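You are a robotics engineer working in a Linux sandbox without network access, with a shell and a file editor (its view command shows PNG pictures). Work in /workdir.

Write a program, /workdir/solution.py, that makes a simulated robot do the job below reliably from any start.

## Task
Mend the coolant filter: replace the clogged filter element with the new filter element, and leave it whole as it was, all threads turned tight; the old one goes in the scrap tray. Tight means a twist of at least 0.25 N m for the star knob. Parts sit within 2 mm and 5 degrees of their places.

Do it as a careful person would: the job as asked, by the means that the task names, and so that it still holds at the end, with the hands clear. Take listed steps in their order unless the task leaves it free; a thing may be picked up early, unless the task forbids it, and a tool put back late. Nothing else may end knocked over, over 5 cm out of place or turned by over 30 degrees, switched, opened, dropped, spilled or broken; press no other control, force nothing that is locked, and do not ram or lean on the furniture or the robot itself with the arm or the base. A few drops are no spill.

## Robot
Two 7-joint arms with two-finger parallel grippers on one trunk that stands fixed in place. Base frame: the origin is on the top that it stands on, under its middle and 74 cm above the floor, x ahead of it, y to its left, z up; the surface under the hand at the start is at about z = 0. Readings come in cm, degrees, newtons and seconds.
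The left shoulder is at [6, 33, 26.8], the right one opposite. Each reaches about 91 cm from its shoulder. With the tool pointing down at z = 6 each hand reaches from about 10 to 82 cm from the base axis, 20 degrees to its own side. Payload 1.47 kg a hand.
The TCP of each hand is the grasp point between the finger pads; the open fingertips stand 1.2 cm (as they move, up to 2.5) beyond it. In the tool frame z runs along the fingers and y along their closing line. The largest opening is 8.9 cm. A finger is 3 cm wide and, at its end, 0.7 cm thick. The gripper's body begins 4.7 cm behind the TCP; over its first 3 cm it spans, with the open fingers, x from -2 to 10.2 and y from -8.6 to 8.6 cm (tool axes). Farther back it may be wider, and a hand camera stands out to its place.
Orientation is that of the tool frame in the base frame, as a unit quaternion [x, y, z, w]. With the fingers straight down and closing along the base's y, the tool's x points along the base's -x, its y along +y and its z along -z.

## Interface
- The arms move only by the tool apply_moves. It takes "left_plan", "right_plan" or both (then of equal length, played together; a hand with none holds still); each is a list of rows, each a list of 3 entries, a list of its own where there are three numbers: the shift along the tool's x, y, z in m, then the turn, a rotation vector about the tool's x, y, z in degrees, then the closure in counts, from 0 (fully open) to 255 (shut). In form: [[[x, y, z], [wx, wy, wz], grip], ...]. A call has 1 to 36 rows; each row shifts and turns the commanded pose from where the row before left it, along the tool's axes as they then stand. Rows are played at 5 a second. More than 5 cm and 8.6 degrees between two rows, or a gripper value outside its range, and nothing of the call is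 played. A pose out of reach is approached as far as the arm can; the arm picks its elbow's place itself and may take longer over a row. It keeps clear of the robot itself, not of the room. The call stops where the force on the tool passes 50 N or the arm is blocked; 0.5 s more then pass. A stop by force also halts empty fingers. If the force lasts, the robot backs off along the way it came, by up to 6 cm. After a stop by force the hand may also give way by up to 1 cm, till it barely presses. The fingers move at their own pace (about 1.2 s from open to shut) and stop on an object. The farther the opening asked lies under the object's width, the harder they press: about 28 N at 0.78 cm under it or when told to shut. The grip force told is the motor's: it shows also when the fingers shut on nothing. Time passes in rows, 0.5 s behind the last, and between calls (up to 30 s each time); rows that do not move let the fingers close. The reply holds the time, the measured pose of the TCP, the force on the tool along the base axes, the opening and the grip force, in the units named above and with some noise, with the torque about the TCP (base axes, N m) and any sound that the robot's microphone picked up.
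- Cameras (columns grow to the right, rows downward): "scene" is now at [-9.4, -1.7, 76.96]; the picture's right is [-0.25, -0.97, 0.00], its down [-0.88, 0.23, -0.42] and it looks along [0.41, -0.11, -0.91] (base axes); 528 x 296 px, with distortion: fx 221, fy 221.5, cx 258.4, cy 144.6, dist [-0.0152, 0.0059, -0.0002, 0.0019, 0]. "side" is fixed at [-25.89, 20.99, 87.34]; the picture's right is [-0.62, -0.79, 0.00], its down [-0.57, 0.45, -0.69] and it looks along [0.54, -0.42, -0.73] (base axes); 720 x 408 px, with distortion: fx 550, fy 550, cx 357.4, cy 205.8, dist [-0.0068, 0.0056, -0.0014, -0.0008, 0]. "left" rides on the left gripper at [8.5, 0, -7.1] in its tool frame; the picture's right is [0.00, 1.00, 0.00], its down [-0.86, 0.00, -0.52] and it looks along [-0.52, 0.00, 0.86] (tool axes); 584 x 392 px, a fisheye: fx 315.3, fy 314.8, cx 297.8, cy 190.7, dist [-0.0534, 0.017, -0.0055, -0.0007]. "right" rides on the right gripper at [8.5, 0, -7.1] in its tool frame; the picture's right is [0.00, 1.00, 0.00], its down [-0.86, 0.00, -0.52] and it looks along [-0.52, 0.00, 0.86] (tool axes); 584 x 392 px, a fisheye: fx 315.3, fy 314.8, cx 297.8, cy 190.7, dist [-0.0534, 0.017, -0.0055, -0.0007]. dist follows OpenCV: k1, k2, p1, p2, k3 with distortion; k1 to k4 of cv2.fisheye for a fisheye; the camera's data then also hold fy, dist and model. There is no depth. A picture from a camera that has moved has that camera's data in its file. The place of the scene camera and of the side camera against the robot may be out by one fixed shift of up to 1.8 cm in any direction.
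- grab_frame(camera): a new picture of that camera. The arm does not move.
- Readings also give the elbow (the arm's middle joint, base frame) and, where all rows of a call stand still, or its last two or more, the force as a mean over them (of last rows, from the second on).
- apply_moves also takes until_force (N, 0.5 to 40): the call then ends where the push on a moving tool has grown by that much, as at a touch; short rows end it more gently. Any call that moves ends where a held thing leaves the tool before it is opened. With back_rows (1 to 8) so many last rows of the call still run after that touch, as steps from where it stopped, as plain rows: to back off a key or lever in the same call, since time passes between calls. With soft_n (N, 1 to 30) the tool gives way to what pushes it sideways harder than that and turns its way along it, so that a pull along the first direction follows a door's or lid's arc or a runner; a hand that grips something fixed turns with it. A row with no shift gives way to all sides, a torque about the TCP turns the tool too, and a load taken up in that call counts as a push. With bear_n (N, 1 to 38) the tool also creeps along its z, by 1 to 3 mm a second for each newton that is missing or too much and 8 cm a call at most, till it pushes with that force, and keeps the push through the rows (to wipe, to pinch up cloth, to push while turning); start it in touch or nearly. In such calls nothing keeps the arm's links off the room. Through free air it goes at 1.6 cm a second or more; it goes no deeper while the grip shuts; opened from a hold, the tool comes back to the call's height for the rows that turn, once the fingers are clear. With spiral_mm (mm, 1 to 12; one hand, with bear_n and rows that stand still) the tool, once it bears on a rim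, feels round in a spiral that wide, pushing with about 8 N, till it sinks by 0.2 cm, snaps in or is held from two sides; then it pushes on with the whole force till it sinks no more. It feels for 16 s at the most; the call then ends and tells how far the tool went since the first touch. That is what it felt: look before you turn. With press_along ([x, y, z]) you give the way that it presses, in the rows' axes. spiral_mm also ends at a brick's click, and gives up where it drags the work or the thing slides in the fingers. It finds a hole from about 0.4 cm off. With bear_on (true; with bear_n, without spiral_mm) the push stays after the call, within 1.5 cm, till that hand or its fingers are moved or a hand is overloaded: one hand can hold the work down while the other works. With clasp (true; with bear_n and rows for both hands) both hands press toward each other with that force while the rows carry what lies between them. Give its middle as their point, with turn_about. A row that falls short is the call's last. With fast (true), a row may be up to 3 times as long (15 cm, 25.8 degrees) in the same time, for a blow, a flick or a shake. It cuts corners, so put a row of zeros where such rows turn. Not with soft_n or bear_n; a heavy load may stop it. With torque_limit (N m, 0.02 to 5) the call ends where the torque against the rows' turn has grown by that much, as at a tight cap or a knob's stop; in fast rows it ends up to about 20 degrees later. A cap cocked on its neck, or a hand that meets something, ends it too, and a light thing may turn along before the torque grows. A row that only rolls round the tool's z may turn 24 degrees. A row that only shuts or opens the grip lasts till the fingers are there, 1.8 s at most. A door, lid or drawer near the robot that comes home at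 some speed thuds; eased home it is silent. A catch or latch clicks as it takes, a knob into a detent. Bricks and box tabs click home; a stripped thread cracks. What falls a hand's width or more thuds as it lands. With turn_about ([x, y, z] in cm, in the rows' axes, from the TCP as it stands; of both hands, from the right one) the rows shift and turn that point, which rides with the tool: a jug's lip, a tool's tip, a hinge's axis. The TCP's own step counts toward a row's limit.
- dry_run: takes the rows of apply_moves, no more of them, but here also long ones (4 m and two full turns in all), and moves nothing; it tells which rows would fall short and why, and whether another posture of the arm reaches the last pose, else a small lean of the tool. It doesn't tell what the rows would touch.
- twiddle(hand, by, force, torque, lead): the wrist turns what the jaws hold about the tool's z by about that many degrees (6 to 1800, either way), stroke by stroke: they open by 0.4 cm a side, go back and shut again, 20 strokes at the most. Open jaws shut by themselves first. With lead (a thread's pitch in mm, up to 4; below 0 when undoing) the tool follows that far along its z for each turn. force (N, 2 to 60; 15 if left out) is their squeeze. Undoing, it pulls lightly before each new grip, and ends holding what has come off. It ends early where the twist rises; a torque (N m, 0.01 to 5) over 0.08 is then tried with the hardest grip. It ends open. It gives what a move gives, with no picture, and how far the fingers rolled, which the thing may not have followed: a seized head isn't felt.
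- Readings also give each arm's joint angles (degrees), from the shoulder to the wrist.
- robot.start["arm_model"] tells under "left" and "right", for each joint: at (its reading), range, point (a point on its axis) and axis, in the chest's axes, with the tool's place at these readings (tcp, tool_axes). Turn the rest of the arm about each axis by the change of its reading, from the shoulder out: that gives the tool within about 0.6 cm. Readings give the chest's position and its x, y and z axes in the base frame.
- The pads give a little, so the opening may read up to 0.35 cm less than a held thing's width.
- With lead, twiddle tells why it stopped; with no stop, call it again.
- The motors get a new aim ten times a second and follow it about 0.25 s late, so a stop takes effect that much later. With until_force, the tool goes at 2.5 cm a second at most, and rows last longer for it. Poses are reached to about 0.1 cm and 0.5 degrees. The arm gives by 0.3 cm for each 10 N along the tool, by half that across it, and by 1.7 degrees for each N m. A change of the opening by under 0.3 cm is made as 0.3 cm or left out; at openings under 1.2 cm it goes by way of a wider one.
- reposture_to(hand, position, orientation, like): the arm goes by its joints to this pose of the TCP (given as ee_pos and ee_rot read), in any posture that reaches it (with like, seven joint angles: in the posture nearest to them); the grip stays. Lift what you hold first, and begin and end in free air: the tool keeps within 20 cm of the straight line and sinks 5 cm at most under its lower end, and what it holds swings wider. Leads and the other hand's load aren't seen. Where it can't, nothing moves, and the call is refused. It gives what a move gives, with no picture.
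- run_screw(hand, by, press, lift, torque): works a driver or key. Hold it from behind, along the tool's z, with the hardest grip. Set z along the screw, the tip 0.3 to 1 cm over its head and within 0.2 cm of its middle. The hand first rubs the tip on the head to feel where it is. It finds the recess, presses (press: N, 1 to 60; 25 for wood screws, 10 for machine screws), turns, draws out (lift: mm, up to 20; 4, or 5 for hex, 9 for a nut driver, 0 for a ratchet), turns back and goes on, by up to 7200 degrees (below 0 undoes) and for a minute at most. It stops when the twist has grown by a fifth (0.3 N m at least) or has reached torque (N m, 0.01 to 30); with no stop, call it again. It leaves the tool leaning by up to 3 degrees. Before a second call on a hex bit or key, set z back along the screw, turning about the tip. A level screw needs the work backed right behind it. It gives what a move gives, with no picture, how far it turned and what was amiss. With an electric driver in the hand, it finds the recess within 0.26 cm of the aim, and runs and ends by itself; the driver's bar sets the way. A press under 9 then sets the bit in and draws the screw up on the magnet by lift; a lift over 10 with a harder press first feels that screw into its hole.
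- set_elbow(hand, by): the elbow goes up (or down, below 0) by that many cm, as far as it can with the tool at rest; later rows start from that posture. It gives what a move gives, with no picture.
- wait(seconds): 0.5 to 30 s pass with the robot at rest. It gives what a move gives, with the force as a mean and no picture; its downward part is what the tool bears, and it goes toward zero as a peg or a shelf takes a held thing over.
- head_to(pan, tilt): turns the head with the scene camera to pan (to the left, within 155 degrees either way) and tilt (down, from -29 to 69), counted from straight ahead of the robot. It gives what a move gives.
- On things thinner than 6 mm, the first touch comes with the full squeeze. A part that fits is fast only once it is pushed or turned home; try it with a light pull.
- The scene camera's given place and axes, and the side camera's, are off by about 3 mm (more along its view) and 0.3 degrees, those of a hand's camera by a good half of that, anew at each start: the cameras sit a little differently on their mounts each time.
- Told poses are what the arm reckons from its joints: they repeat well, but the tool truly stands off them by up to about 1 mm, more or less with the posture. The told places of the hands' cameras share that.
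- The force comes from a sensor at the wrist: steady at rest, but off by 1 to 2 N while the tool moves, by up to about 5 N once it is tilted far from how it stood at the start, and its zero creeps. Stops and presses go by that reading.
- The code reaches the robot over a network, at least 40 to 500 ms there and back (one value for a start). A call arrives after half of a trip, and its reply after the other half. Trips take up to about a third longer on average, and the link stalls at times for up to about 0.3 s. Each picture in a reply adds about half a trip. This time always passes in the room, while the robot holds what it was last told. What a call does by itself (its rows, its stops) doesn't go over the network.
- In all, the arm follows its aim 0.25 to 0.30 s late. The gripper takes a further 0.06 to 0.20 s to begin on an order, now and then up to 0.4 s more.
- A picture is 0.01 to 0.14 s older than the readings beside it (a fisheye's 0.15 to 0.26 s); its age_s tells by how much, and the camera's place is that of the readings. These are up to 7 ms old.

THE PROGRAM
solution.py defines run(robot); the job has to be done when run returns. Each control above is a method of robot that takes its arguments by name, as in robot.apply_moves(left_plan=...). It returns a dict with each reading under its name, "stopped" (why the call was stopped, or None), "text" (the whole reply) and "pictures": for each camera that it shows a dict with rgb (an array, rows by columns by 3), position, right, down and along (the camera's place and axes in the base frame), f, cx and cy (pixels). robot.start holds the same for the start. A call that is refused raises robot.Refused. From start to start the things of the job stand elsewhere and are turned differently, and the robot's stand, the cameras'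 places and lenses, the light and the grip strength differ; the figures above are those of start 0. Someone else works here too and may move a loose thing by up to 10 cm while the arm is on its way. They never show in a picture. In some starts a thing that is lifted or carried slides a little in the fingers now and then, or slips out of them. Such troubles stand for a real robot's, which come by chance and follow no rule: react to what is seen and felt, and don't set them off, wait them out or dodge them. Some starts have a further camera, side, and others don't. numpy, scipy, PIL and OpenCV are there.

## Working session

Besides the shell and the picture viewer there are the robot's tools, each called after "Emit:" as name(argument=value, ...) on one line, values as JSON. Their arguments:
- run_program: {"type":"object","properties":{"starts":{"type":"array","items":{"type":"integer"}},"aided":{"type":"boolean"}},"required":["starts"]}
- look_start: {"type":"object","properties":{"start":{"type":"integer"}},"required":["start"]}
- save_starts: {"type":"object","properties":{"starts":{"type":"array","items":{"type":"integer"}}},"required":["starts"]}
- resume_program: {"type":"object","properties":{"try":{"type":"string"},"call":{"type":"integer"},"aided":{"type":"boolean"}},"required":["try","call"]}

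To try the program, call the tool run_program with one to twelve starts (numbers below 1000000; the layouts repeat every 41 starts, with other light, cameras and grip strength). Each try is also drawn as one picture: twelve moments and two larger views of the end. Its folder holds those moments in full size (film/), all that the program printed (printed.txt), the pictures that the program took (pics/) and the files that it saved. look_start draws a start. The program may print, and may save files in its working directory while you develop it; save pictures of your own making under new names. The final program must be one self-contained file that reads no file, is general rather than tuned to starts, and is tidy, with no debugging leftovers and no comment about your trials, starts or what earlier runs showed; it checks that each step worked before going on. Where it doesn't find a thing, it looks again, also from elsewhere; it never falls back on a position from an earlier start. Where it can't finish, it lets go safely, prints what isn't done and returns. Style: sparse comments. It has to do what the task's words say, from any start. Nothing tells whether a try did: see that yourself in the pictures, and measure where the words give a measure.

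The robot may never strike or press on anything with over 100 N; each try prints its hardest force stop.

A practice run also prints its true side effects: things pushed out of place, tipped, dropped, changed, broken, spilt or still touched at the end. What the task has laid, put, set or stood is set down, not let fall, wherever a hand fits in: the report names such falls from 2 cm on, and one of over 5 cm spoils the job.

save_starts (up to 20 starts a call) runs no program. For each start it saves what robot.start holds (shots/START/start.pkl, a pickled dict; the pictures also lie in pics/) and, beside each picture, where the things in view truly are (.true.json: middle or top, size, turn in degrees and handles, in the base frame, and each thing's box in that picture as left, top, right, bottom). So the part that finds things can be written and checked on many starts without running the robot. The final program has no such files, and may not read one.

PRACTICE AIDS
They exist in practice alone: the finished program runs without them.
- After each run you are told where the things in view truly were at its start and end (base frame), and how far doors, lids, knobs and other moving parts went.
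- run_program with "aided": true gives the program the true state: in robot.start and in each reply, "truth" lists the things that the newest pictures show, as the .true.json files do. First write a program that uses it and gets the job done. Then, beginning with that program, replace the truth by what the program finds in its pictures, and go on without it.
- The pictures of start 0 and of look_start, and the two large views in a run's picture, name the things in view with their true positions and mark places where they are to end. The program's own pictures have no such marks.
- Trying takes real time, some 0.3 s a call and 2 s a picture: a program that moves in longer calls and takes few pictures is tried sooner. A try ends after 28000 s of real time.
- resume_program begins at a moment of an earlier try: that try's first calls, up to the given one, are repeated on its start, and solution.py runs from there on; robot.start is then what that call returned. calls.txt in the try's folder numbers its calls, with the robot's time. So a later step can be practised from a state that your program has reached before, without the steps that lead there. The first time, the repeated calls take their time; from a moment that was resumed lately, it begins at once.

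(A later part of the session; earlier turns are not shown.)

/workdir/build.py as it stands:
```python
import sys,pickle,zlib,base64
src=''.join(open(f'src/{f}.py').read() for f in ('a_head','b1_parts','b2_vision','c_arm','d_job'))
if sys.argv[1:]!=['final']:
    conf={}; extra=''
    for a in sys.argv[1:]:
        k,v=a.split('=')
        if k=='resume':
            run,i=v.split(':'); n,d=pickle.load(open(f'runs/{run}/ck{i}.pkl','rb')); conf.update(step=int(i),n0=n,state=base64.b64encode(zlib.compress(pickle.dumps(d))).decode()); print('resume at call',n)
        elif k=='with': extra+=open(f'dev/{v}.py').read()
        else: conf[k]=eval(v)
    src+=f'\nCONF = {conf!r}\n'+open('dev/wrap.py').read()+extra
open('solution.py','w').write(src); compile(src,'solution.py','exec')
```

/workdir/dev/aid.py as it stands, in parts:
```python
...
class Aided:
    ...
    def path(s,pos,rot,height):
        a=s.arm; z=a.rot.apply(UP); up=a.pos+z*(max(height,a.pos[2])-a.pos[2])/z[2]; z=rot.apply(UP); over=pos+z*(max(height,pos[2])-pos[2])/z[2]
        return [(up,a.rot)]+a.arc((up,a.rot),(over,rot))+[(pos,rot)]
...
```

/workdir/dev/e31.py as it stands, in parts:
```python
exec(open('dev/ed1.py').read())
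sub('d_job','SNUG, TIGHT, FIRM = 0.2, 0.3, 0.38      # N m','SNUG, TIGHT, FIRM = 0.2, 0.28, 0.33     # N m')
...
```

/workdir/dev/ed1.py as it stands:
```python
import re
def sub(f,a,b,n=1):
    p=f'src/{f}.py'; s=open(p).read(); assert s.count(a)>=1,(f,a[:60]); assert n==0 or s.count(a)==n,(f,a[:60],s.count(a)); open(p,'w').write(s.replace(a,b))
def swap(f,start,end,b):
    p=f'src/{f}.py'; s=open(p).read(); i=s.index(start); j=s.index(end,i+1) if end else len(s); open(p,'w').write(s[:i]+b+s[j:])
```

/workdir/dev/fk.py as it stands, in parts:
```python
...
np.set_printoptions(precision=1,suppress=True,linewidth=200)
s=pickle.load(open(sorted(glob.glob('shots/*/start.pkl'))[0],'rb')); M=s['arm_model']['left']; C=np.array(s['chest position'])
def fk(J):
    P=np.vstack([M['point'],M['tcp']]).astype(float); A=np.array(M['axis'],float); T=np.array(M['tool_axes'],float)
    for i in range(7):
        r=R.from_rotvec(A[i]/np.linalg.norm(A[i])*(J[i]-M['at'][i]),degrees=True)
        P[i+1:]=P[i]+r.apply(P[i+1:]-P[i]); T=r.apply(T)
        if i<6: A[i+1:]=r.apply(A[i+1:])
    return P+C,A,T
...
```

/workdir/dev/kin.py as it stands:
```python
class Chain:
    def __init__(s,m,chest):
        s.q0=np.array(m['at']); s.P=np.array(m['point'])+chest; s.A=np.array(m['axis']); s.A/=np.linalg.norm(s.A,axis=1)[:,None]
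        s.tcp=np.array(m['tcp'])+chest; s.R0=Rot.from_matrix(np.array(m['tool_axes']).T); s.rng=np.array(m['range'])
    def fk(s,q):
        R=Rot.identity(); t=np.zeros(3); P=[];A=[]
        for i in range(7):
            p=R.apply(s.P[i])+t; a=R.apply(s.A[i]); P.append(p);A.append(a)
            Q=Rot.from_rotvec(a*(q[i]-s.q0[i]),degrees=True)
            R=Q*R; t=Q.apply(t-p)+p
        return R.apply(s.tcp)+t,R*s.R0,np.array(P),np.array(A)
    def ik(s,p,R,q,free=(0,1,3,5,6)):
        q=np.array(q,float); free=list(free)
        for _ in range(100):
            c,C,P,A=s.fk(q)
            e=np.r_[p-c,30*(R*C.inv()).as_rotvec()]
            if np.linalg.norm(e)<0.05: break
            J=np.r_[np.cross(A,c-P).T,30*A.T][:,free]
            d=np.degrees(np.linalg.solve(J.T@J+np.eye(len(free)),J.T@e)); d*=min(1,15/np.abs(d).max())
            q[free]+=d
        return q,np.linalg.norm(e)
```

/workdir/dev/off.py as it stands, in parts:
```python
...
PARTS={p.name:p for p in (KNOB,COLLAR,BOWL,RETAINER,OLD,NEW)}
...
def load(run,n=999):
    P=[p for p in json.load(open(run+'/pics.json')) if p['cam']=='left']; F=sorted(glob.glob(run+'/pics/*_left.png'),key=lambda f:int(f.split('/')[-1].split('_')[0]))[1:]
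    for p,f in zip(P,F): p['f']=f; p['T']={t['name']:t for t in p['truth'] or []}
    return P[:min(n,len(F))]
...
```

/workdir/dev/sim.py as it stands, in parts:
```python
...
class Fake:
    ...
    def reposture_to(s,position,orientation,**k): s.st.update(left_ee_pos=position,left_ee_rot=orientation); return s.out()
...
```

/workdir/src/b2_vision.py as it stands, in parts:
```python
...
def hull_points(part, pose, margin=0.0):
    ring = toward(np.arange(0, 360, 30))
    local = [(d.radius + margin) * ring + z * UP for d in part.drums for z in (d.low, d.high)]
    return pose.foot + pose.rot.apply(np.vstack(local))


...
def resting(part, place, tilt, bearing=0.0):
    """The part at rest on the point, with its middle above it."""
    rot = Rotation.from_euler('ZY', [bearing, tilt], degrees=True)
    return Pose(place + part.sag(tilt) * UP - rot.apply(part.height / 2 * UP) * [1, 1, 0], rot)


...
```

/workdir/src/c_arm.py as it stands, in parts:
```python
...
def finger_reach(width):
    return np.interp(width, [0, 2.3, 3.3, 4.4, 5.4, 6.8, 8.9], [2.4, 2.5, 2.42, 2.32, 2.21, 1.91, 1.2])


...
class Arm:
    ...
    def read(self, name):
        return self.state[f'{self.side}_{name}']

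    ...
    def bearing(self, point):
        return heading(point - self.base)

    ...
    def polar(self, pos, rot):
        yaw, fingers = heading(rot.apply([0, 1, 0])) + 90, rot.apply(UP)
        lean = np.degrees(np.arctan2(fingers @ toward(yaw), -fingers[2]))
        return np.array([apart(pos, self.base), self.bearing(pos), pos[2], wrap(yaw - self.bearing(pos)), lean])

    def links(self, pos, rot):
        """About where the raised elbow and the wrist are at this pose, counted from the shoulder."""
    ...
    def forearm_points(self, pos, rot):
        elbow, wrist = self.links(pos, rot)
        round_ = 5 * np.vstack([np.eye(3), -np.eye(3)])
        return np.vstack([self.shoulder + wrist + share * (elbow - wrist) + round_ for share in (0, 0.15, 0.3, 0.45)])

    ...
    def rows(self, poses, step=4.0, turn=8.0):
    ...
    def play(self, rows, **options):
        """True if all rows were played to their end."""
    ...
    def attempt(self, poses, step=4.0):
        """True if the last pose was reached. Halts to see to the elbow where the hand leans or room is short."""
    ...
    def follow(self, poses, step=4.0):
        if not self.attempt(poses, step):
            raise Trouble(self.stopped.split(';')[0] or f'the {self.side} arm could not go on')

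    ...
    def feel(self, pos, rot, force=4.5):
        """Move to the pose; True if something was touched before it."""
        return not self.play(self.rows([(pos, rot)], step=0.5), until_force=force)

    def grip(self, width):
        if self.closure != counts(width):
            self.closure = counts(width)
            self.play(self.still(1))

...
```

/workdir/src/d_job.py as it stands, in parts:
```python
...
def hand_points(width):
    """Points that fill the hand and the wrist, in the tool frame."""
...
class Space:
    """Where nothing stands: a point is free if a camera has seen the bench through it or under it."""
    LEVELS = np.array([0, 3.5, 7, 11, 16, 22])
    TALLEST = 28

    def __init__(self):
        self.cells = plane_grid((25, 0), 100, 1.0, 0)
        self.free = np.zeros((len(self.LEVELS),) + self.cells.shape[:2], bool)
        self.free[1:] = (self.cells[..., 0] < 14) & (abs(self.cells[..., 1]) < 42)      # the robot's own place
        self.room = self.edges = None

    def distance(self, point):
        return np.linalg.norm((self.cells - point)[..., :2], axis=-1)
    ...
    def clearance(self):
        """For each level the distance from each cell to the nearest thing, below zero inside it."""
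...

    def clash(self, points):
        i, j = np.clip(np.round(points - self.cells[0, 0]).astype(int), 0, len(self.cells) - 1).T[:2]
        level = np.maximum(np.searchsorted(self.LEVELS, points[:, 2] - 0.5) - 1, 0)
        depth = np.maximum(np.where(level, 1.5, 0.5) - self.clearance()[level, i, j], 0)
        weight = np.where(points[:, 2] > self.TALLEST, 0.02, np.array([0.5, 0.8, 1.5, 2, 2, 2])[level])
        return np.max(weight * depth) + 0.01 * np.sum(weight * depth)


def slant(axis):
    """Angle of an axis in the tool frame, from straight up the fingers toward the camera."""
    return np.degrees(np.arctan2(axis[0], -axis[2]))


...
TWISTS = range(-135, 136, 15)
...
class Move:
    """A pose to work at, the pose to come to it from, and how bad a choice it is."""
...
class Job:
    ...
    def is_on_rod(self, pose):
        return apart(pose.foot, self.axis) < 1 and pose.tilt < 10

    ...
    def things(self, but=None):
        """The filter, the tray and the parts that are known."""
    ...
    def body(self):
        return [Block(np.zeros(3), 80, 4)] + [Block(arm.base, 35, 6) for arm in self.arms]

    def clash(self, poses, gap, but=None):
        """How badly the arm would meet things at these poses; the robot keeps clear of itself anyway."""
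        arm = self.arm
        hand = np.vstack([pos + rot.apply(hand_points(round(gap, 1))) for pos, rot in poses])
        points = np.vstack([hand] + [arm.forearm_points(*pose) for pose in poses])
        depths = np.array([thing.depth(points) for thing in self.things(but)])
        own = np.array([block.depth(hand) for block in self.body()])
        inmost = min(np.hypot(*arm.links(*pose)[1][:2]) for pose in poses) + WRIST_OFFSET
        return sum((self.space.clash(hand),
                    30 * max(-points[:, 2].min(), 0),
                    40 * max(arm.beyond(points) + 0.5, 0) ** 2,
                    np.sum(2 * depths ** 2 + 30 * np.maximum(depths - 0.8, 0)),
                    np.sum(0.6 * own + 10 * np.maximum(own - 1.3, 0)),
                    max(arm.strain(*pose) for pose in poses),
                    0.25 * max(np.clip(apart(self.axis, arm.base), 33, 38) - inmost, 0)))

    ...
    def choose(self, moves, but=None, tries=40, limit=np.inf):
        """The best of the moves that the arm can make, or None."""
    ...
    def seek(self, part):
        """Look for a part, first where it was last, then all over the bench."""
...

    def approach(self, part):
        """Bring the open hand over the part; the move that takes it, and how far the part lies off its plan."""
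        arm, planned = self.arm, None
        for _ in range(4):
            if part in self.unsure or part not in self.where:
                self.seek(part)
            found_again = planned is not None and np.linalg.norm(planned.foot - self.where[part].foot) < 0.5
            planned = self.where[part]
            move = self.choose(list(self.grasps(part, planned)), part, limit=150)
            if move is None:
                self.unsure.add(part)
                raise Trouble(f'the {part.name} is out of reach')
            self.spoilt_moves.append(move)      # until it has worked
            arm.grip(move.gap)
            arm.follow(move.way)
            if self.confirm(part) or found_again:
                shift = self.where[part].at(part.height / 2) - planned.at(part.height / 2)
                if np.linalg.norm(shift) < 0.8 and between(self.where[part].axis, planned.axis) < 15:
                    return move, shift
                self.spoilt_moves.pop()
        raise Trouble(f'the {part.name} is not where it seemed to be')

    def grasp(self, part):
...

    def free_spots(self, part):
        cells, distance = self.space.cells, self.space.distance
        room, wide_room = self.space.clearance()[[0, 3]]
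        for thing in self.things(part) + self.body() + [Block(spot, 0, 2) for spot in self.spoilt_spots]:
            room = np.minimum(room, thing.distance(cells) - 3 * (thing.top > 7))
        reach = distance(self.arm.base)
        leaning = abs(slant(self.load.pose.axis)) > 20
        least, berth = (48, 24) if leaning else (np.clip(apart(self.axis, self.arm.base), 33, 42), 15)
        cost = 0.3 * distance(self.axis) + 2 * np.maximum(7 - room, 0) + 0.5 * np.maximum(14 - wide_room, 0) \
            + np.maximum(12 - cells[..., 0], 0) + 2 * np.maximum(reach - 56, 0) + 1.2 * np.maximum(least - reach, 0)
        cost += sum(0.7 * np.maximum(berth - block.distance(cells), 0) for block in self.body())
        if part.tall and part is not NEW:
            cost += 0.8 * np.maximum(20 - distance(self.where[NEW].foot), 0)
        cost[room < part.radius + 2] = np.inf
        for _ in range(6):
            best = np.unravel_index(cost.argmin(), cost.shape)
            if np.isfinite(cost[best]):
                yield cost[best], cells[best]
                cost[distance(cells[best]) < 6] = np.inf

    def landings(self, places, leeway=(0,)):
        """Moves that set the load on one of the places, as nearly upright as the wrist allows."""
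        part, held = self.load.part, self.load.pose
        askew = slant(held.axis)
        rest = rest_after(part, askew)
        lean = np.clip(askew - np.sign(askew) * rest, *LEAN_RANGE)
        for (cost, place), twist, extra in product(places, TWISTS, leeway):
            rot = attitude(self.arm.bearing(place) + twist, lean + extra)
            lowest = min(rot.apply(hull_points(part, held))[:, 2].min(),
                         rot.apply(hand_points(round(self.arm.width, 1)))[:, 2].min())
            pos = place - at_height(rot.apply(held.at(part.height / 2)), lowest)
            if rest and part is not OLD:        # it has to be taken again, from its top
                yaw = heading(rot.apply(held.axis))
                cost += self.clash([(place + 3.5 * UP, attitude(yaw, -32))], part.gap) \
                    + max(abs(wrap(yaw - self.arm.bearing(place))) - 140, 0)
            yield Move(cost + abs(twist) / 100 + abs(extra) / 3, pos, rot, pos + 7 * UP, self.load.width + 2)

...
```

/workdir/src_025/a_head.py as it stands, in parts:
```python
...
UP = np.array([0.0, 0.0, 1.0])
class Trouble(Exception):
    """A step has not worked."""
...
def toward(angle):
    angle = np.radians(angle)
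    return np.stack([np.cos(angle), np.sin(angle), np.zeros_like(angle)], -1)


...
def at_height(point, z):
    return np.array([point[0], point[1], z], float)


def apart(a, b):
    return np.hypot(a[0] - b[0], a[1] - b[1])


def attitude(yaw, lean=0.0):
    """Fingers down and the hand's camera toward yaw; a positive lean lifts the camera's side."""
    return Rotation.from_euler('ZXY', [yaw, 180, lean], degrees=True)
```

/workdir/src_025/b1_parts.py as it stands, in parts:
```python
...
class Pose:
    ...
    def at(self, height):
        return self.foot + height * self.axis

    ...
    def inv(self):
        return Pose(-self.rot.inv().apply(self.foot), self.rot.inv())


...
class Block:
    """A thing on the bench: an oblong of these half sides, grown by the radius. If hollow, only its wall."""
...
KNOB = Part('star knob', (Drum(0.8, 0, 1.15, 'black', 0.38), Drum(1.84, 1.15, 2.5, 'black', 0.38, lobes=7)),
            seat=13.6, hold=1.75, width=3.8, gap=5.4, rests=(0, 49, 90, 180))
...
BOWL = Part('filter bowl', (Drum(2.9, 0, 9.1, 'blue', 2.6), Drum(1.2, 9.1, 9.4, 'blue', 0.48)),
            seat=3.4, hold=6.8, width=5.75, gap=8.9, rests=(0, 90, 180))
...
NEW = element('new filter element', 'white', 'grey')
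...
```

```bash
cd /workdir; cp -r src src_030; cat dev/sim.py | head -80; grep -n "" runs/025_start129/calls.txt | sed -n '225,275p' | cut -c1-110; cat runs/025_start129/printed.txt | cut -c1-150
```

```text
import sys; sys.path.insert(0,'dev')
exec(open('dev/off.py').read())
import pickle
from fk import s as S
class Fake:
    class Refused(Exception): pass
    def __init__(s): s.start=dict(S); s.st=dict(S); s.n=0; s.worst=-99; s.job=None
    def out(s):
        a=s.job.arms[0]; pos,rot=np.array(s.st['left_ee_pos']),Rotation.from_quat(s.st['left_ee_rot'])
        s.st['left_elbow']=a.shoulder+[0,0,29]; s.st.update(stopped=None,text=''); return dict(s.st)
    def apply_moves(s,left_plan,**k):
        assert 0<len(left_plan)<=36; s.n+=1; pos,rot=np.array(s.st['left_ee_pos'],float),Rotation.from_quat(s.st['left_ee_rot']); a=s.job.arm
        for sh,tu,g in left_plan:
            assert np.linalg.norm(sh)<=.05 and np.linalg.norm(tu)<=24
            pos=pos+rot.apply(np.array(sh)*100); rot=rot*Rotation.from_rotvec(tu,degrees=True); s.worst=max(s.worst,a.overhang(pos,rot))
        s.st.update(left_ee_pos=pos,left_ee_rot=rot.as_quat(),left_gripper_width=8.9-g*.0349 if g<255 else s.w); o=s.out()
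        if 'until_force' in k and s.job.load: o['stopped']='force'; o['left_ee_pos']=s.st['left_ee_pos']=pos+1.2*UP
        return o
    def dry_run(s,left_plan):
        pos,rot=np.array(s.st['left_ee_pos'],float),Rotation.from_quat(s.st['left_ee_rot']); assert len(left_plan)<=36
        for sh,tu,g in left_plan:
            pos=pos+rot.apply(np.array(sh)*100); rot=rot*Rotation.from_rotvec(tu,degrees=True)
            if not 17<np.linalg.norm(s.job.arm.links(pos,rot)[1])<64.5: return dict(text='fall short')
        return dict(text='')
    def set_elbow(s,**k): return s.out()
    def reposture_to(s,position,orientation,**k): s.st.update(left_ee_pos=position,left_ee_rot=orientation); return s.out()
class V:
    def plan_view(s,c,d): return np.ones(d.shape[:2]),np.ones(d.shape[:2])
def note_load(j,part,pose,gap):
    j.in_hand=lambda p,v,g:(g,1); j.look=lambda:None; _nl(j,part,pose,gap)
_nl=Job.note_load; Job.note_load=note_load; Job.confirm=lambda j,p:True; Job.check_load=lambda j:V()
Job.seek=lambda j,p:j.unsure.discard(p)
_ch=Job.choose
def ch(j,moves,*a,**k):
    m=_ch(j,moves,*a,**k)
    if m: j.robot.w=m.width or j.robot.w; j.log.append(f"{'put' if j.load else 'GET'} {m.cost:.0f} r{j.arm.polar(m.pos,m.rot)[0]:.0f} t{j.arm.polar(m.pos,m.rot)[3]:.0f} l{j.arm.polar(m.pos,m.rot)[4]:.0f}")
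    if m and not j.load:
        pts=np.vstack([p+m.rot.apply(hand_points(round(m.gap,1))) for p in (m.pos,m.hover)]); dd=[(round(t.depth(pts),1),round(t.top)) for t in j.things(a[0])+j.body() if t.depth(pts)>.8]
        sp=j.space.clash(pts); st=max(j.arm.strain(m.pos,m.rot),j.arm.strain(m.hover,m.rot))
        if dd or sp>3 or st>4: j.log[-1]+=f' <{dd} sp{sp:.0f} st{st:.0f}>'.replace('np.float64','')
    return m
Job.choose=ch
def make(run):
    r=Fake(); j=r.job=Job(r); d=pickle.load(open(f'runs/{run}/ck4.pkl','rb'))[1]; j.arm=j.arms[0]; j.axis=d['rest']['axis']; j.space.free=d['free']
    j.where={PARTS[n]:Pose(f,Rotation.from_quat(q)) for n,(f,q) in d['where'].items()}; j.tray=Block(d['rest']['tray'],3,0,TRAY,90,True)
    j.base=[Block(j.axis,top,0,half,90) for top,half in ((PLATE_TOP,PLATE),(BLOCK_TOP,BLOCK),(2.9,PORTS))]
    j.arm.beyond=j.space.beyond; j.arm.state=r.reposture_to(at_height(j.axis,25),attitude(j.arm.bearing(j.axis)).as_quat()); j.log=[]; return r,j
if __name__=='__main__':
    rng=np.random.default_rng(int(sys.argv[1]))
    for run in ('017_start9','017_start36','017_start28'):
        for k in range(10):
            r,j=make(run); part=[KNOB,COLLAR,BOWL,RETAINER,NEW][k%5]; tilt=rng.choice(part.rests[1:] if part is not COLLAR else [0])
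            for _ in range(999):
                place=j.axis+rng.uniform(5,8 if k<5 else 30)*toward(rng.uniform(0,360)); pose=resting(part,place,tilt,rng.uniform(0,360)); h=hull_points(part,pose)
                if all(b.depth(h)<1 for b in j.things(part)+j.body()) and place[0]>0: break
            j.where[part]=pose; t=time.time()
            try:
                for n in range(4):
                    j.grasp(part); j.lift()
                    if j.load.is_square(): break
                    j.set_down()
            except Trouble as e: j.log.append(str(e))
            print(run[9:],part.name.split()[-1][:4],tilt,(place-j.axis)[:2].round(),'|',' ; '.join(j.log),'| over',round(r.worst),'calls',r.n,f'{time.time()-t:.0f}s')
225:225 464.6 s apply_moves
226:226 466.9 s apply_moves
227:227 467.0 s grab_frame
228:228 468.5 s apply_moves
229:229 471.5 s apply_moves
230:230 472.8 s apply_moves
231:231 474.7 s apply_moves
232:232 474.8 s grab_frame
233:233 477.3 s apply_moves
234:234 477.5 s dry_run
235:235 479.6 s apply_moves
236:236 482.2 s wait
237:237 484.2 s apply_moves
238:238 484.5 s dry_run
239:239 488.7 s apply_moves
240:240 488.8 s grab_frame
241:241 489.3 s dry_run
242:242 493.5 s apply_moves
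243:243 493.6 s grab_frame
244:244 494.1 s dry_run
245:245 498.3 s apply_moves
246:246 498.4 s grab_frame
247:247 508.1 s dry_run
248:248 508.6 s dry_run
249:249 509.1 s dry_run
250:250 509.4 s dry_run
251:251 509.8 s dry_run
252:252 510.2 s dry_run
253:253 510.4 s dry_run
254:254 510.9 s dry_run
255:255 511.2 s dry_run
256:256 511.5 s dry_run
257:257 511.8 s dry_run
258:258 512.3 s dry_run
259:259 512.6 s dry_run
260:260 513.1 s dry_run
261:261 513.5 s dry_run
262:262 513.9 s dry_run
263:263 514.3 s dry_run
264:264 514.6 s dry_run
265:265 515.1 s dry_run
266:266 515.5 s dry_run
267:267 516.0 s dry_run
268:268 516.4 s dry_run
269:269 516.8 s dry_run
270:270 517.5 s dry_run
271:271 518.0 s dry_run
272:272 518.4 s dry_run
273:273 518.7 s dry_run
274:274 519.2 s dry_run
275:275 519.6 s dry_run
Trying again: the left arm was stopped on its way
Trying again: the left arm was stopped on its way
Trying again: the filter bowl is out of reach
Trying again: the filter bowl is out of reach
Trying again: the filter bowl is out of reach
Trying again: the filter bowl is out of reach
Trying again: the filter bowl is out of reach
Trying again: the filter bowl is out of reach
Trying again: the filter bowl is out of reach
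Stopped: the filter bowl could not be brought to its place
Not done: fit the filter bowl; fit the sealing collar; fit the star knob; check that the clogged element is in the tray
```

```bash
cd /workdir; cat > dev/e32.py <<'EOF'
exec(open('dev/ed1.py').read())
swap('d_job','    def clash(self, points):','def slant','''    def index(self, points):
        return tuple(np.clip(np.round(points - self.cells[0, 0]).astype(int), 0, len(self.cells) - 1).T[:2])

    def clash(self, points):
        level = np.maximum(np.searchsorted(self.LEVELS, points[:, 2] - 0.5) - 1, 0)
        depth = np.maximum(self.MARGINS[level] - self.clearance()[(level, *self.index(points))], 0)
        weight = np.where(points[:, 2] > self.TALLEST, 0.02, self.WEIGHTS[level])
        return np.max(weight * depth) + 0.01 * np.sum(weight * depth)


''')
sub('d_job',"    TALLEST = 28\n","    MARGINS = np.array([0.5, 1.5, 1.5, 1.5, 2.5, 2.5])\n    WEIGHTS = np.array([0.5, 0.8, 1.5, 2, 2, 2])\n    TALLEST = 28\n")
sub('d_job',"return sum((self.space.clash(hand),","return sum((self.space.clash(points),")
sub('c_arm',"""        return np.vstack([self.shoulder + wrist + share * (elbow - wrist) + round_ for share in (0, 0.15, 0.3, 0.45)])""",
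"""        return np.vstack([self.shoulder + wrist + share * (elbow - wrist) + round_ for share in np.arange(0, 0.8, 0.15)])""")
sub('c_arm',"round_ = 5 * np.vstack([np.eye(3), -np.eye(3)])\n","ball = 5 * np.vstack([np.eye(3), -np.eye(3)])\n")
sub('c_arm',"+ round_ for share","+ ball for share")
swap('d_job','    def free_spots(self, part):','    def landings','''    def spot_costs(self, part, leaning=False):
        """For each cell of the bench how bad a place it is for the part, and the room round it."""
        cells, distance = self.space.cells, self.space.distance
        room, wide_room = self.space.clearance()[[0, 3]]
        for thing in self.things(part) + self.body() + [Block(spot, 0, 2) for spot in self.spoilt_spots]:
            room = np.minimum(room, thing.distance(cells) - 3 * (thing.top > 7))
        reach = distance(self.arm.base)
        least, berth = (48, 24) if leaning else (np.clip(apart(self.axis, self.arm.base), 33, 42), 15)
        cost = 0.3 * distance(self.axis) + 2 * np.maximum(7 - room, 0) + 0.5 * np.maximum(14 - wide_room, 0) \\
            + np.maximum(12 - cells[..., 0], 0) + 2 * np.maximum(reach - 56, 0) + 1.2 * np.maximum(least - reach, 0)
        cost += sum(0.7 * np.maximum(berth - block.distance(cells), 0) for block in self.body())
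        if part.tall and part is not NEW:
            cost += 0.8 * np.maximum(20 - distance(self.where[NEW].foot), 0)
        return cost, room

    def free_spots(self, part):
        cost, room = self.spot_costs(part, leaning=abs(slant(self.load.pose.axis)) > 20)
        cost[room < part.radius + 2] = np.inf
        for _ in range(6):
            best = np.unravel_index(cost.argmin(), cost.shape)
            if np.isfinite(cost[best]):
                yield cost[best], self.space.cells[best]
                cost[self.space.distance(self.space.cells[best]) < 6] = np.inf

''')
sub('d_job','''        for _ in range(4):
            if part in self.unsure or part not in self.where:
                self.seek(part)
            found_again''','''        for attempt in range(6):
            if part in self.unsure or part not in self.where:
                self.seek(part)
            found_again''')
sub('d_job','''            if move is None:
                self.unsure.add(part)
                raise Trouble(f'the {part.name} is out of reach')
''','''            if attempt < 3 and self.draw_out(part, move):
                continue
            if move is None:
                self.unsure.add(part)
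                raise Trouble(f'the {part.name} is out of reach')
''')
sub('d_job','''    def approach(self, part):''','''    def draw_out(self, part, grasp):
        """If the open hand has no room for this grasp, draw the part into the open under the shut fingers."""
        arm, pose = self.arm, self.where[part]
        hindrance = self.clash([(grasp.pos, grasp.rot)], grasp.gap, part) if grasp else 150
        if hindrance < 20 or self.is_on_rod(pose) or (grasp and part.tall and pose.level):
            return False
        top = at_height(pose.at(part.height / 2), hull_points(part, pose)[:, 2].max())
        cost, _ = self.spot_costs(part)
        way = min(toward(np.arange(0, 360, 20)), key=lambda w: cost[self.space.index(top + np.outer([3, 6, 9], w))].sum())
        moves = []
        for twist, lean in product(TWISTS, range(-30, 61, 15)):
            rot = attitude(arm.bearing(top) + twist, lean)
            pos = top - 0.3 * part.radius * way - rot.apply([-1.5 * np.sign(lean), 0, finger_reach(0)])
            moves.append(Move(abs(lean) / 20 + abs(twist) / 100, pos, rot, pos + 4 * UP, 0))
        move = self.choose(moves, part, limit=hindrance / 2)
        if move is None:
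            return False
        self.unsure.add(part)
        self.spoilt_moves.append(move)
        arm.grip(0)
        arm.follow(move.way)
        if arm.feel(move.pos - 0.6 * top[2] * UP, move.rot, 3):
            down = arm.rot.inv().apply(-UP).tolist()
            arm.play(arm.rows([(arm.pos + 4.5 * way, arm.rot)], step=0.6), bear_n=4, press_along=down)
        arm.attempt([(at_height(arm.pos, move.hover[2]), arm.rot)])
        return True

    def approach(self, part):''')
EOF
python3 dev/e32.py; python3 build.py cap=1500; cat dev/off.py | head -20; cat > dev/t2.py <<'EOF'
import sys; sys.path.insert(0,'dev'); sys.argv=['x']
src=open('dev/sim.py').read().split("if __name__")[0]; exec(src)
from fk import s as S
exec(open('dev/kin.py').read().replace('Rot.','Rotation.'))
ch_=Chain(S['arm_model']['left'],np.array(S['chest position']))
def mk(run,i):
    r=Fake(); j=r.job=Job(r); d=pickle.load(open(f'runs/{run}/ck{i}.pkl','rb'))[1]; j.arm=j.arms[0]; j.axis=d['rest']['axis']; j.space.free=d['free']
    j.where={PARTS[n]:Pose(f,Rotation.from_quat(q)) for n,(f,q) in d['where'].items()}; j.tray=Block(**d['tray']); j.base=[Block(**b) for b in d['base']]
    j.arm.beyond=j.space.beyond; j.arm.state=r.reposture_to(at_height(j.axis,25),attitude(j.arm.bearing(j.axis)).as_quat()); j.log=[]; return r,j
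if __name__=='__main__':
  for run,i,q in (('030_start192',8,[23,55,1,76,-35,98,150]),('030_start190',11,[20,26,-1,110,32,64,41]),('030_start191',9,[57,5,-42,118,4,59,-132]),('030_start186',8,[26,90,46,19,-2,114,-127])):
    r,j=mk(run,i); p,R,P,A=ch_.fk(q); hand=p+R.apply(hand_points(5.0)); fa=j.arm.forearm_points(p,R); e,w=j.arm.links(p,R)
    print(run,p.round(),j.arm.polar(p,R).round(),'hand',round(j.space.clash(hand),1),'forearm',round(j.space.clash(fa),1),'model',(e+j.arm.shoulder).round(),(w+j.arm.shoulder).round(),'true',P[3].round(),P[5].round())
EOF
python3 dev/t2.py
```

```text
import json,glob,time,sys
for f in ('a_head','b1_parts','b2_vision','c_arm','d_job'): exec(open(f'/workdir/src/{f}.py').read())
from mont import mont
np.set_printoptions(precision=2,suppress=True,linewidth=170)
PARTS={p.name:p for p in (KNOB,COLLAR,BOWL,RETAINER,OLD,NEW)}
class FA:
    def __init__(s,st,err,side='left'): s.pos=np.array(st[side+'_ee_pos']); s.rot=Rotation.from_quat(st[side+'_ee_rot']); s.width=st[side+'_gripper_width']; s.camera_error=err
def pic(f):
    p=json.load(open(f[:-4]+'.json')); p['rgb']=cv2.imread(f)[...,::-1].copy(); return p
def load(run,n=999):
    P=[p for p in json.load(open(run+'/pics.json')) if p['cam']=='left']; F=sorted(glob.glob(run+'/pics/*_left.png'),key=lambda f:int(f.split('/')[-1].split('_')[0]))[1:]
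    for p,f in zip(P,F): p['f']=f; p['T']={t['name']:t for t in p['truth'] or []}
    return P[:min(n,len(F))]
def view(p,err=np.zeros(6)): return View(pic(p['f']),FA(p['state'],err))
def draw(v,part,pose,half=None,n=330,mask=True):
    c=pose.at(part.height/2); half=half or np.hypot(part.radius,part.height/2)*1.35
    px=v.project(c[None])[0]; h=int(half/np.linalg.norm(c-v.eye)*v.focal[0])+1; k=n/(2*h)
    M=np.array([[k,0,n/2-k*px[0]],[0,k,n/2-k*px[1]]]); im=cv2.warpAffine((255*(v.rgb/255)**.6).astype(np.uint8)[...,::-1],M,(n,n),flags=cv2.INTER_CUBIC)
    if mask:
        m=cv2.warpAffine(v.clear,M,(n,n))<.5; im[cv2.morphologyEx(m.astype(np.uint8),cv2.MORPH_GRADIENT,np.ones((2,2)))>0]=(255,0,255)
030_start192 [55. 27.  4.] [ 49.  -7.   4. 122.  58.] hand 3.8 forearm 9.3 model [30. 21. 39.] [58.  8. 21.] true [31. 22. 39.] [59. 10. 23.]
030_start190 [48.  8.  8.] [ 49. -31.   8.  72. -32.] hand 9.7 forearm 0.0 model [23. 28. 51.] [51. 20. 30.] true [23. 27. 51.] [50. 18. 32.]
030_start191 [52. 20. 19.] [  48.  -16.   19. -129.    0.] hand 2.5 forearm 0.0 model [13. 31. 56.] [45. 22. 44.] true [12. 30. 56.] [45. 22. 44.]
030_start186 [ 44. -11.   4.] [  58.  -49.    4. -122.   58.] hand 0.8 forearm 14.7 model [31. 17. 25.] [61. -1. 21.] true [31. 17. 23.] [61. -1. 21.]
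```

```bash
cd /workdir; cat > dev/e33.py <<'EOF'
exec(open('dev/ed1.py').read())
sub('d_job',"""        weight = np.where(points[:, 2] > self.TALLEST, 0.02, self.WEIGHTS[level])
        return np.max(weight * depth) + 0.01 * np.sum(weight * depth)
""","""        cost = np.where(points[:, 2] > self.TALLEST, 0.02 * depth, self.WEIGHTS[level] * depth + (level > 1) * depth ** 2 / 2)
        return cost.max() + 0.01 * cost.sum()
""")
sub('d_job',"""        cost = np.where(points[:, 2] > self.TALLEST, 0.02 * depth, self.WEIGHTS[level] * depth + (level > 1) * depth ** 2 / 2)
""","""        cost = self.WEIGHTS[level] * depth + (level > 1) * depth ** 2 / 2
        cost = np.where(points[:, 2] > self.TALLEST, 0.02 * depth, cost)
""")
sub('d_job',"""        way = min(toward(np.arange(0, 360, 20)), key=lambda w: cost[self.space.index(top + np.outer([3, 6, 9], w))].sum())
""","""        ways = toward(np.arange(0, 360, 20))
        way = min(ways, key=lambda w: cost[self.space.index(top + np.outer([3, 6, 9], w))].sum())
""")
EOF
python3 dev/e33.py; grep -n "space.clash\|self.clash(at" src/*.py; cat > dev/t3.py <<'EOF'
exec(open('dev/t2.py').read().split("if __name__")[0])
_do=Job.draw_out
def do(j,part,g):
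    h=j.clash([(g.pos,g.rot)],g.gap,part) if g else 150
    o=_do(j,part,g)
    if h>12: j.log.append(f'h{h:.0f} draw={o}')
    if o: raise Trouble('drawn')
    return o
Job.draw_out=do
for run,i,part,place,tilt,b in (('030_start187',1,KNOB,(25.2,.8,0),49,90),('030_start187',1,KNOB,(25.2,.8,0),49,-90),('030_start190',9,BOWL,(13.4,27.8,0),90,55),('030_start190',9,BOWL,(12.4,26.6,0),90,45),('030_start190',11,KNOB,(45.3,6.6,0),49,40),('030_start190',9,NEW,(25.6,0,0),90,90),('030_start190',9,BOWL,(26.3,0,0),90,90),('030_start190',9,BOWL,(6,4,0),90,120)):
    r,j=mk(run,i); j.where[part]=resting(part,np.array(place,float),tilt,b); r.w=0
    try: j.grasp(part)
    except Trouble as e: j.log.append(str(e))
    print(part.name,place,' ; '.join(j.log), j.arm.pos.round(1))
EOF
python3 dev/t2.py | cut -c1-110; python3 dev/t3.py
```

```text
src/d_job.py:64:        return self.clash(at_height(place, 12)[None]) < 9
src/d_job.py:188:        return sum((self.space.clash(points),
030_start192 [55. 27.  4.] [ 49.  -7.   4. 122.  58.] hand 7.0 forearm 19.8 model [30. 21. 39.] [58.  8. 21.] 
030_start190 [48.  8.  8.] [ 49. -31.   8.  72. -32.] hand 20.4 forearm 0.0 model [23. 28. 51.] [51. 20. 30.] 
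030_start191 [52. 20. 19.] [  48.  -16.   19. -129.    0.] hand 3.2 forearm 0.0 model [13. 31. 56.] [45. 22. 4
030_start186 [ 44. -11.   4.] [  58.  -49.    4. -122.   58.] hand 0.9 forearm 38.5 model [31. 17. 25.] [61. -Traceback (most recent call last):
  File "/workdir/dev/t3.py", line 1, in <module>
    exec(open('dev/t2.py').read().split("if __name__")[0])
    ~~~~^^^^^^^^^^^^^^^^^^^^^^^^^^^^^^^^^^^^^^^^^^^^^^^^^^
  File "<string>", line 2
    src=open('dev/sim.py').read().split("
                                        ^
SyntaxError: unterminated string literal (detected at line 2)
```

```bash
cd /workdir && ls && wc -l src/* && cat dev/t2.py && cat dev/t3.py && diff -r src src_030 | head -300
```

```text
build.py
dev
my_k.png
my_plan.png
pics
runs
shots
solution.py
src
src_014
src_017
src_023
src_025
src_030
start0
v
   51 src/a_head.py
  120 src/b1_parts.py
  384 src/b2_vision.py
  215 src/c_arm.py
  901 src/d_job.py
 1671 total
import sys; sys.path.insert(0,'dev'); sys.argv=['x']
src=open('dev/sim.py').read().split("if __name__")[0]; exec(src)
from fk import s as S
exec(open('dev/kin.py').read().replace('Rot.','Rotation.'))
ch_=Chain(S['arm_model']['left'],np.array(S['chest position']))
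def mk(run,i):
    r=Fake(); j=r.job=Job(r); d=pickle.load(open(f'runs/{run}/ck{i}.pkl','rb'))[1]; j.arm=j.arms[0]; j.axis=d['rest']['axis']; j.space.free=d['free']
    j.where={PARTS[n]:Pose(f,Rotation.from_quat(q)) for n,(f,q) in d['where'].items()}; j.tray=Block(**d['tray']); j.base=[Block(**b) for b in d['base']]
    j.arm.beyond=j.space.beyond; j.arm.state=r.reposture_to(at_height(j.axis,25),attitude(j.arm.bearing(j.axis)).as_quat()); j.log=[]; return r,j
if __name__=='__main__':
  for run,i,q in (('030_start192',8,[23,55,1,76,-35,98,150]),('030_start190',11,[20,26,-1,110,32,64,41]),('030_start191',9,[57,5,-42,118,4,59,-132]),('030_start186',8,[26,90,46,19,-2,114,-127])):
    r,j=mk(run,i); p,R,P,A=ch_.fk(q); hand=p+R.apply(hand_points(5.0)); fa=j.arm.forearm_points(p,R); e,w=j.arm.links(p,R)
    print(run,p.round(),j.arm.polar(p,R).round(),'hand',round(j.space.clash(hand),1),'forearm',round(j.space.clash(fa),1),'model',(e+j.arm.shoulder).round(),(w+j.arm.shoulder).round(),'true',P[3].round(),P[5].round())
exec(open('dev/t2.py').read().split("if __name__")[0])
_do=Job.draw_out
def do(j,part,g):
    h=j.clash([(g.pos,g.rot)],g.gap,part) if g else 150
    o=_do(j,part,g)
    if h>12: j.log.append(f'h{h:.0f} draw={o}')
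    if o: raise Trouble('drawn')
    return o
Job.draw_out=do
for run,i,part,place,tilt,b in (('030_start187',1,KNOB,(25.2,.8,0),49,90),('030_start187',1,KNOB,(25.2,.8,0),49,-90),('030_start190',9,BOWL,(13.4,27.8,0),90,55),('030_start190',9,BOWL,(12.4,26.6,0),90,45),('030_start190',11,KNOB,(45.3,6.6,0),49,40),('030_start190',9,NEW,(25.6,0,0),90,90),('030_start190',9,BOWL,(26.3,0,0),90,90),('030_start190',9,BOWL,(6,4,0),90,120)):
    r,j=mk(run,i); j.where[part]=resting(part,np.array(place,float),tilt,b); r.w=0
    try: j.grasp(part)
    except Trouble as e: j.log.append(str(e))
    print(part.name,place,' ; '.join(j.log), j.arm.pos.round(1))
diff -r src/c_arm.py src_030/c_arm.py
83,84c83,84
<         ball = 5 * np.vstack([np.eye(3), -np.eye(3)])
<         return np.vstack([self.shoulder + wrist + share * (elbow - wrist) + ball for share in np.arange(0, 0.8, 0.15)])
---
>         round_ = 5 * np.vstack([np.eye(3), -np.eye(3)])
>         return np.vstack([self.shoulder + wrist + share * (elbow - wrist) + round_ for share in (0, 0.15, 0.3, 0.45)])
diff -r src/d_job.py src_030/d_job.py
18,19d17
<     MARGINS = np.array([0.5, 1.5, 1.5, 1.5, 2.5, 2.5])
<     WEIGHTS = np.array([0.5, 0.8, 1.5, 2, 2, 2])
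66,68d63
<     def index(self, points):
<         return tuple(np.clip(np.round(points - self.cells[0, 0]).astype(int), 0, len(self.cells) - 1).T[:2])
< 
69a65
>         i, j = np.clip(np.round(points - self.cells[0, 0]).astype(int), 0, len(self.cells) - 1).T[:2]
71,74c67,69
<         depth = np.maximum(self.MARGINS[level] - self.clearance()[(level, *self.index(points))], 0)
<         cost = self.WEIGHTS[level] * depth + (level > 1) * depth ** 2 / 2
<         cost = np.where(points[:, 2] > self.TALLEST, 0.02 * depth, cost)
<         return cost.max() + 0.01 * cost.sum()
---
>         depth = np.maximum(np.where(level, 1.5, 0.5) - self.clearance()[level, i, j], 0)
>         weight = np.where(points[:, 2] > self.TALLEST, 0.02, np.array([0.5, 0.8, 1.5, 2, 2, 2])[level])
>         return np.max(weight * depth) + 0.01 * np.sum(weight * depth)
188c183
<         return sum((self.space.clash(points),
---
>         return sum((self.space.clash(hand),
465,492d459
<     def draw_out(self, part, grasp):
<         """If the open hand has no room for this grasp, draw the part into the open under the shut fingers."""
<         arm, pose = self.arm, self.where[part]
<         hindrance = self.clash([(grasp.pos, grasp.rot)], grasp.gap, part) if grasp else 150
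<         if hindrance < 20 or self.is_on_rod(pose) or (grasp and part.tall and pose.level):
<             return False
<         top = at_height(pose.at(part.height / 2), hull_points(part, pose)[:, 2].max())
<         cost, _ = self.spot_costs(part)
<         ways = toward(np.arange(0, 360, 20))
<         way = min(ways, key=lambda w: cost[self.space.index(top + np.outer([3, 6, 9], w))].sum())
<         moves = []
<         for twist, lean in product(TWISTS, range(-30, 61, 15)):
<             rot = attitude(arm.bearing(top) + twist, lean)
<             pos = top - 0.3 * part.radius * way - rot.apply([-1.5 * np.sign(lean), 0, finger_reach(0)])
<             moves.append(Move(abs(lean) / 20 + abs(twist) / 100, pos, rot, pos + 4 * UP, 0))
<         move = self.choose(moves, part, limit=hindrance / 2)
<         if move is None:
<             return False
<         self.unsure.add(part)
<         self.spoilt_moves.append(move)
<         arm.grip(0)
<         arm.follow(move.way)
<         if arm.feel(move.pos - 0.6 * top[2] * UP, move.rot, 3):
<             down = arm.rot.inv().apply(-UP).tolist()
<             arm.play(arm.rows([(arm.pos + 4.5 * way, arm.rot)], step=0.6), bear_n=4, press_along=down)
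<         arm.attempt([(at_height(arm.pos, move.hover[2]), arm.rot)])
<         return True
< 
496c463
<         for attempt in range(6):
---
>         for _ in range(4):
502,503d468
<             if attempt < 3 and self.draw_out(part, move):
<                 continue
618,619c583
<     def spot_costs(self, part, leaning=False):
<         """For each cell of the bench how bad a place it is for the part, and the room round it."""
---
>     def free_spots(self, part):
624a589
>         leaning = abs(slant(self.load.pose.axis)) > 20
631,634d595
<         return cost, room
< 
<     def free_spots(self, part):
<         cost, room = self.spot_costs(part, leaning=abs(slant(self.load.pose.axis)) > 20)
639,640c600,601
<                 yield cost[best], self.space.cells[best]
<                 cost[self.space.distance(self.space.cells[best]) < 6] = np.inf
---
>                 yield cost[best], cells[best]
>                 cost[distance(cells[best]) < 6] = np.inf
```

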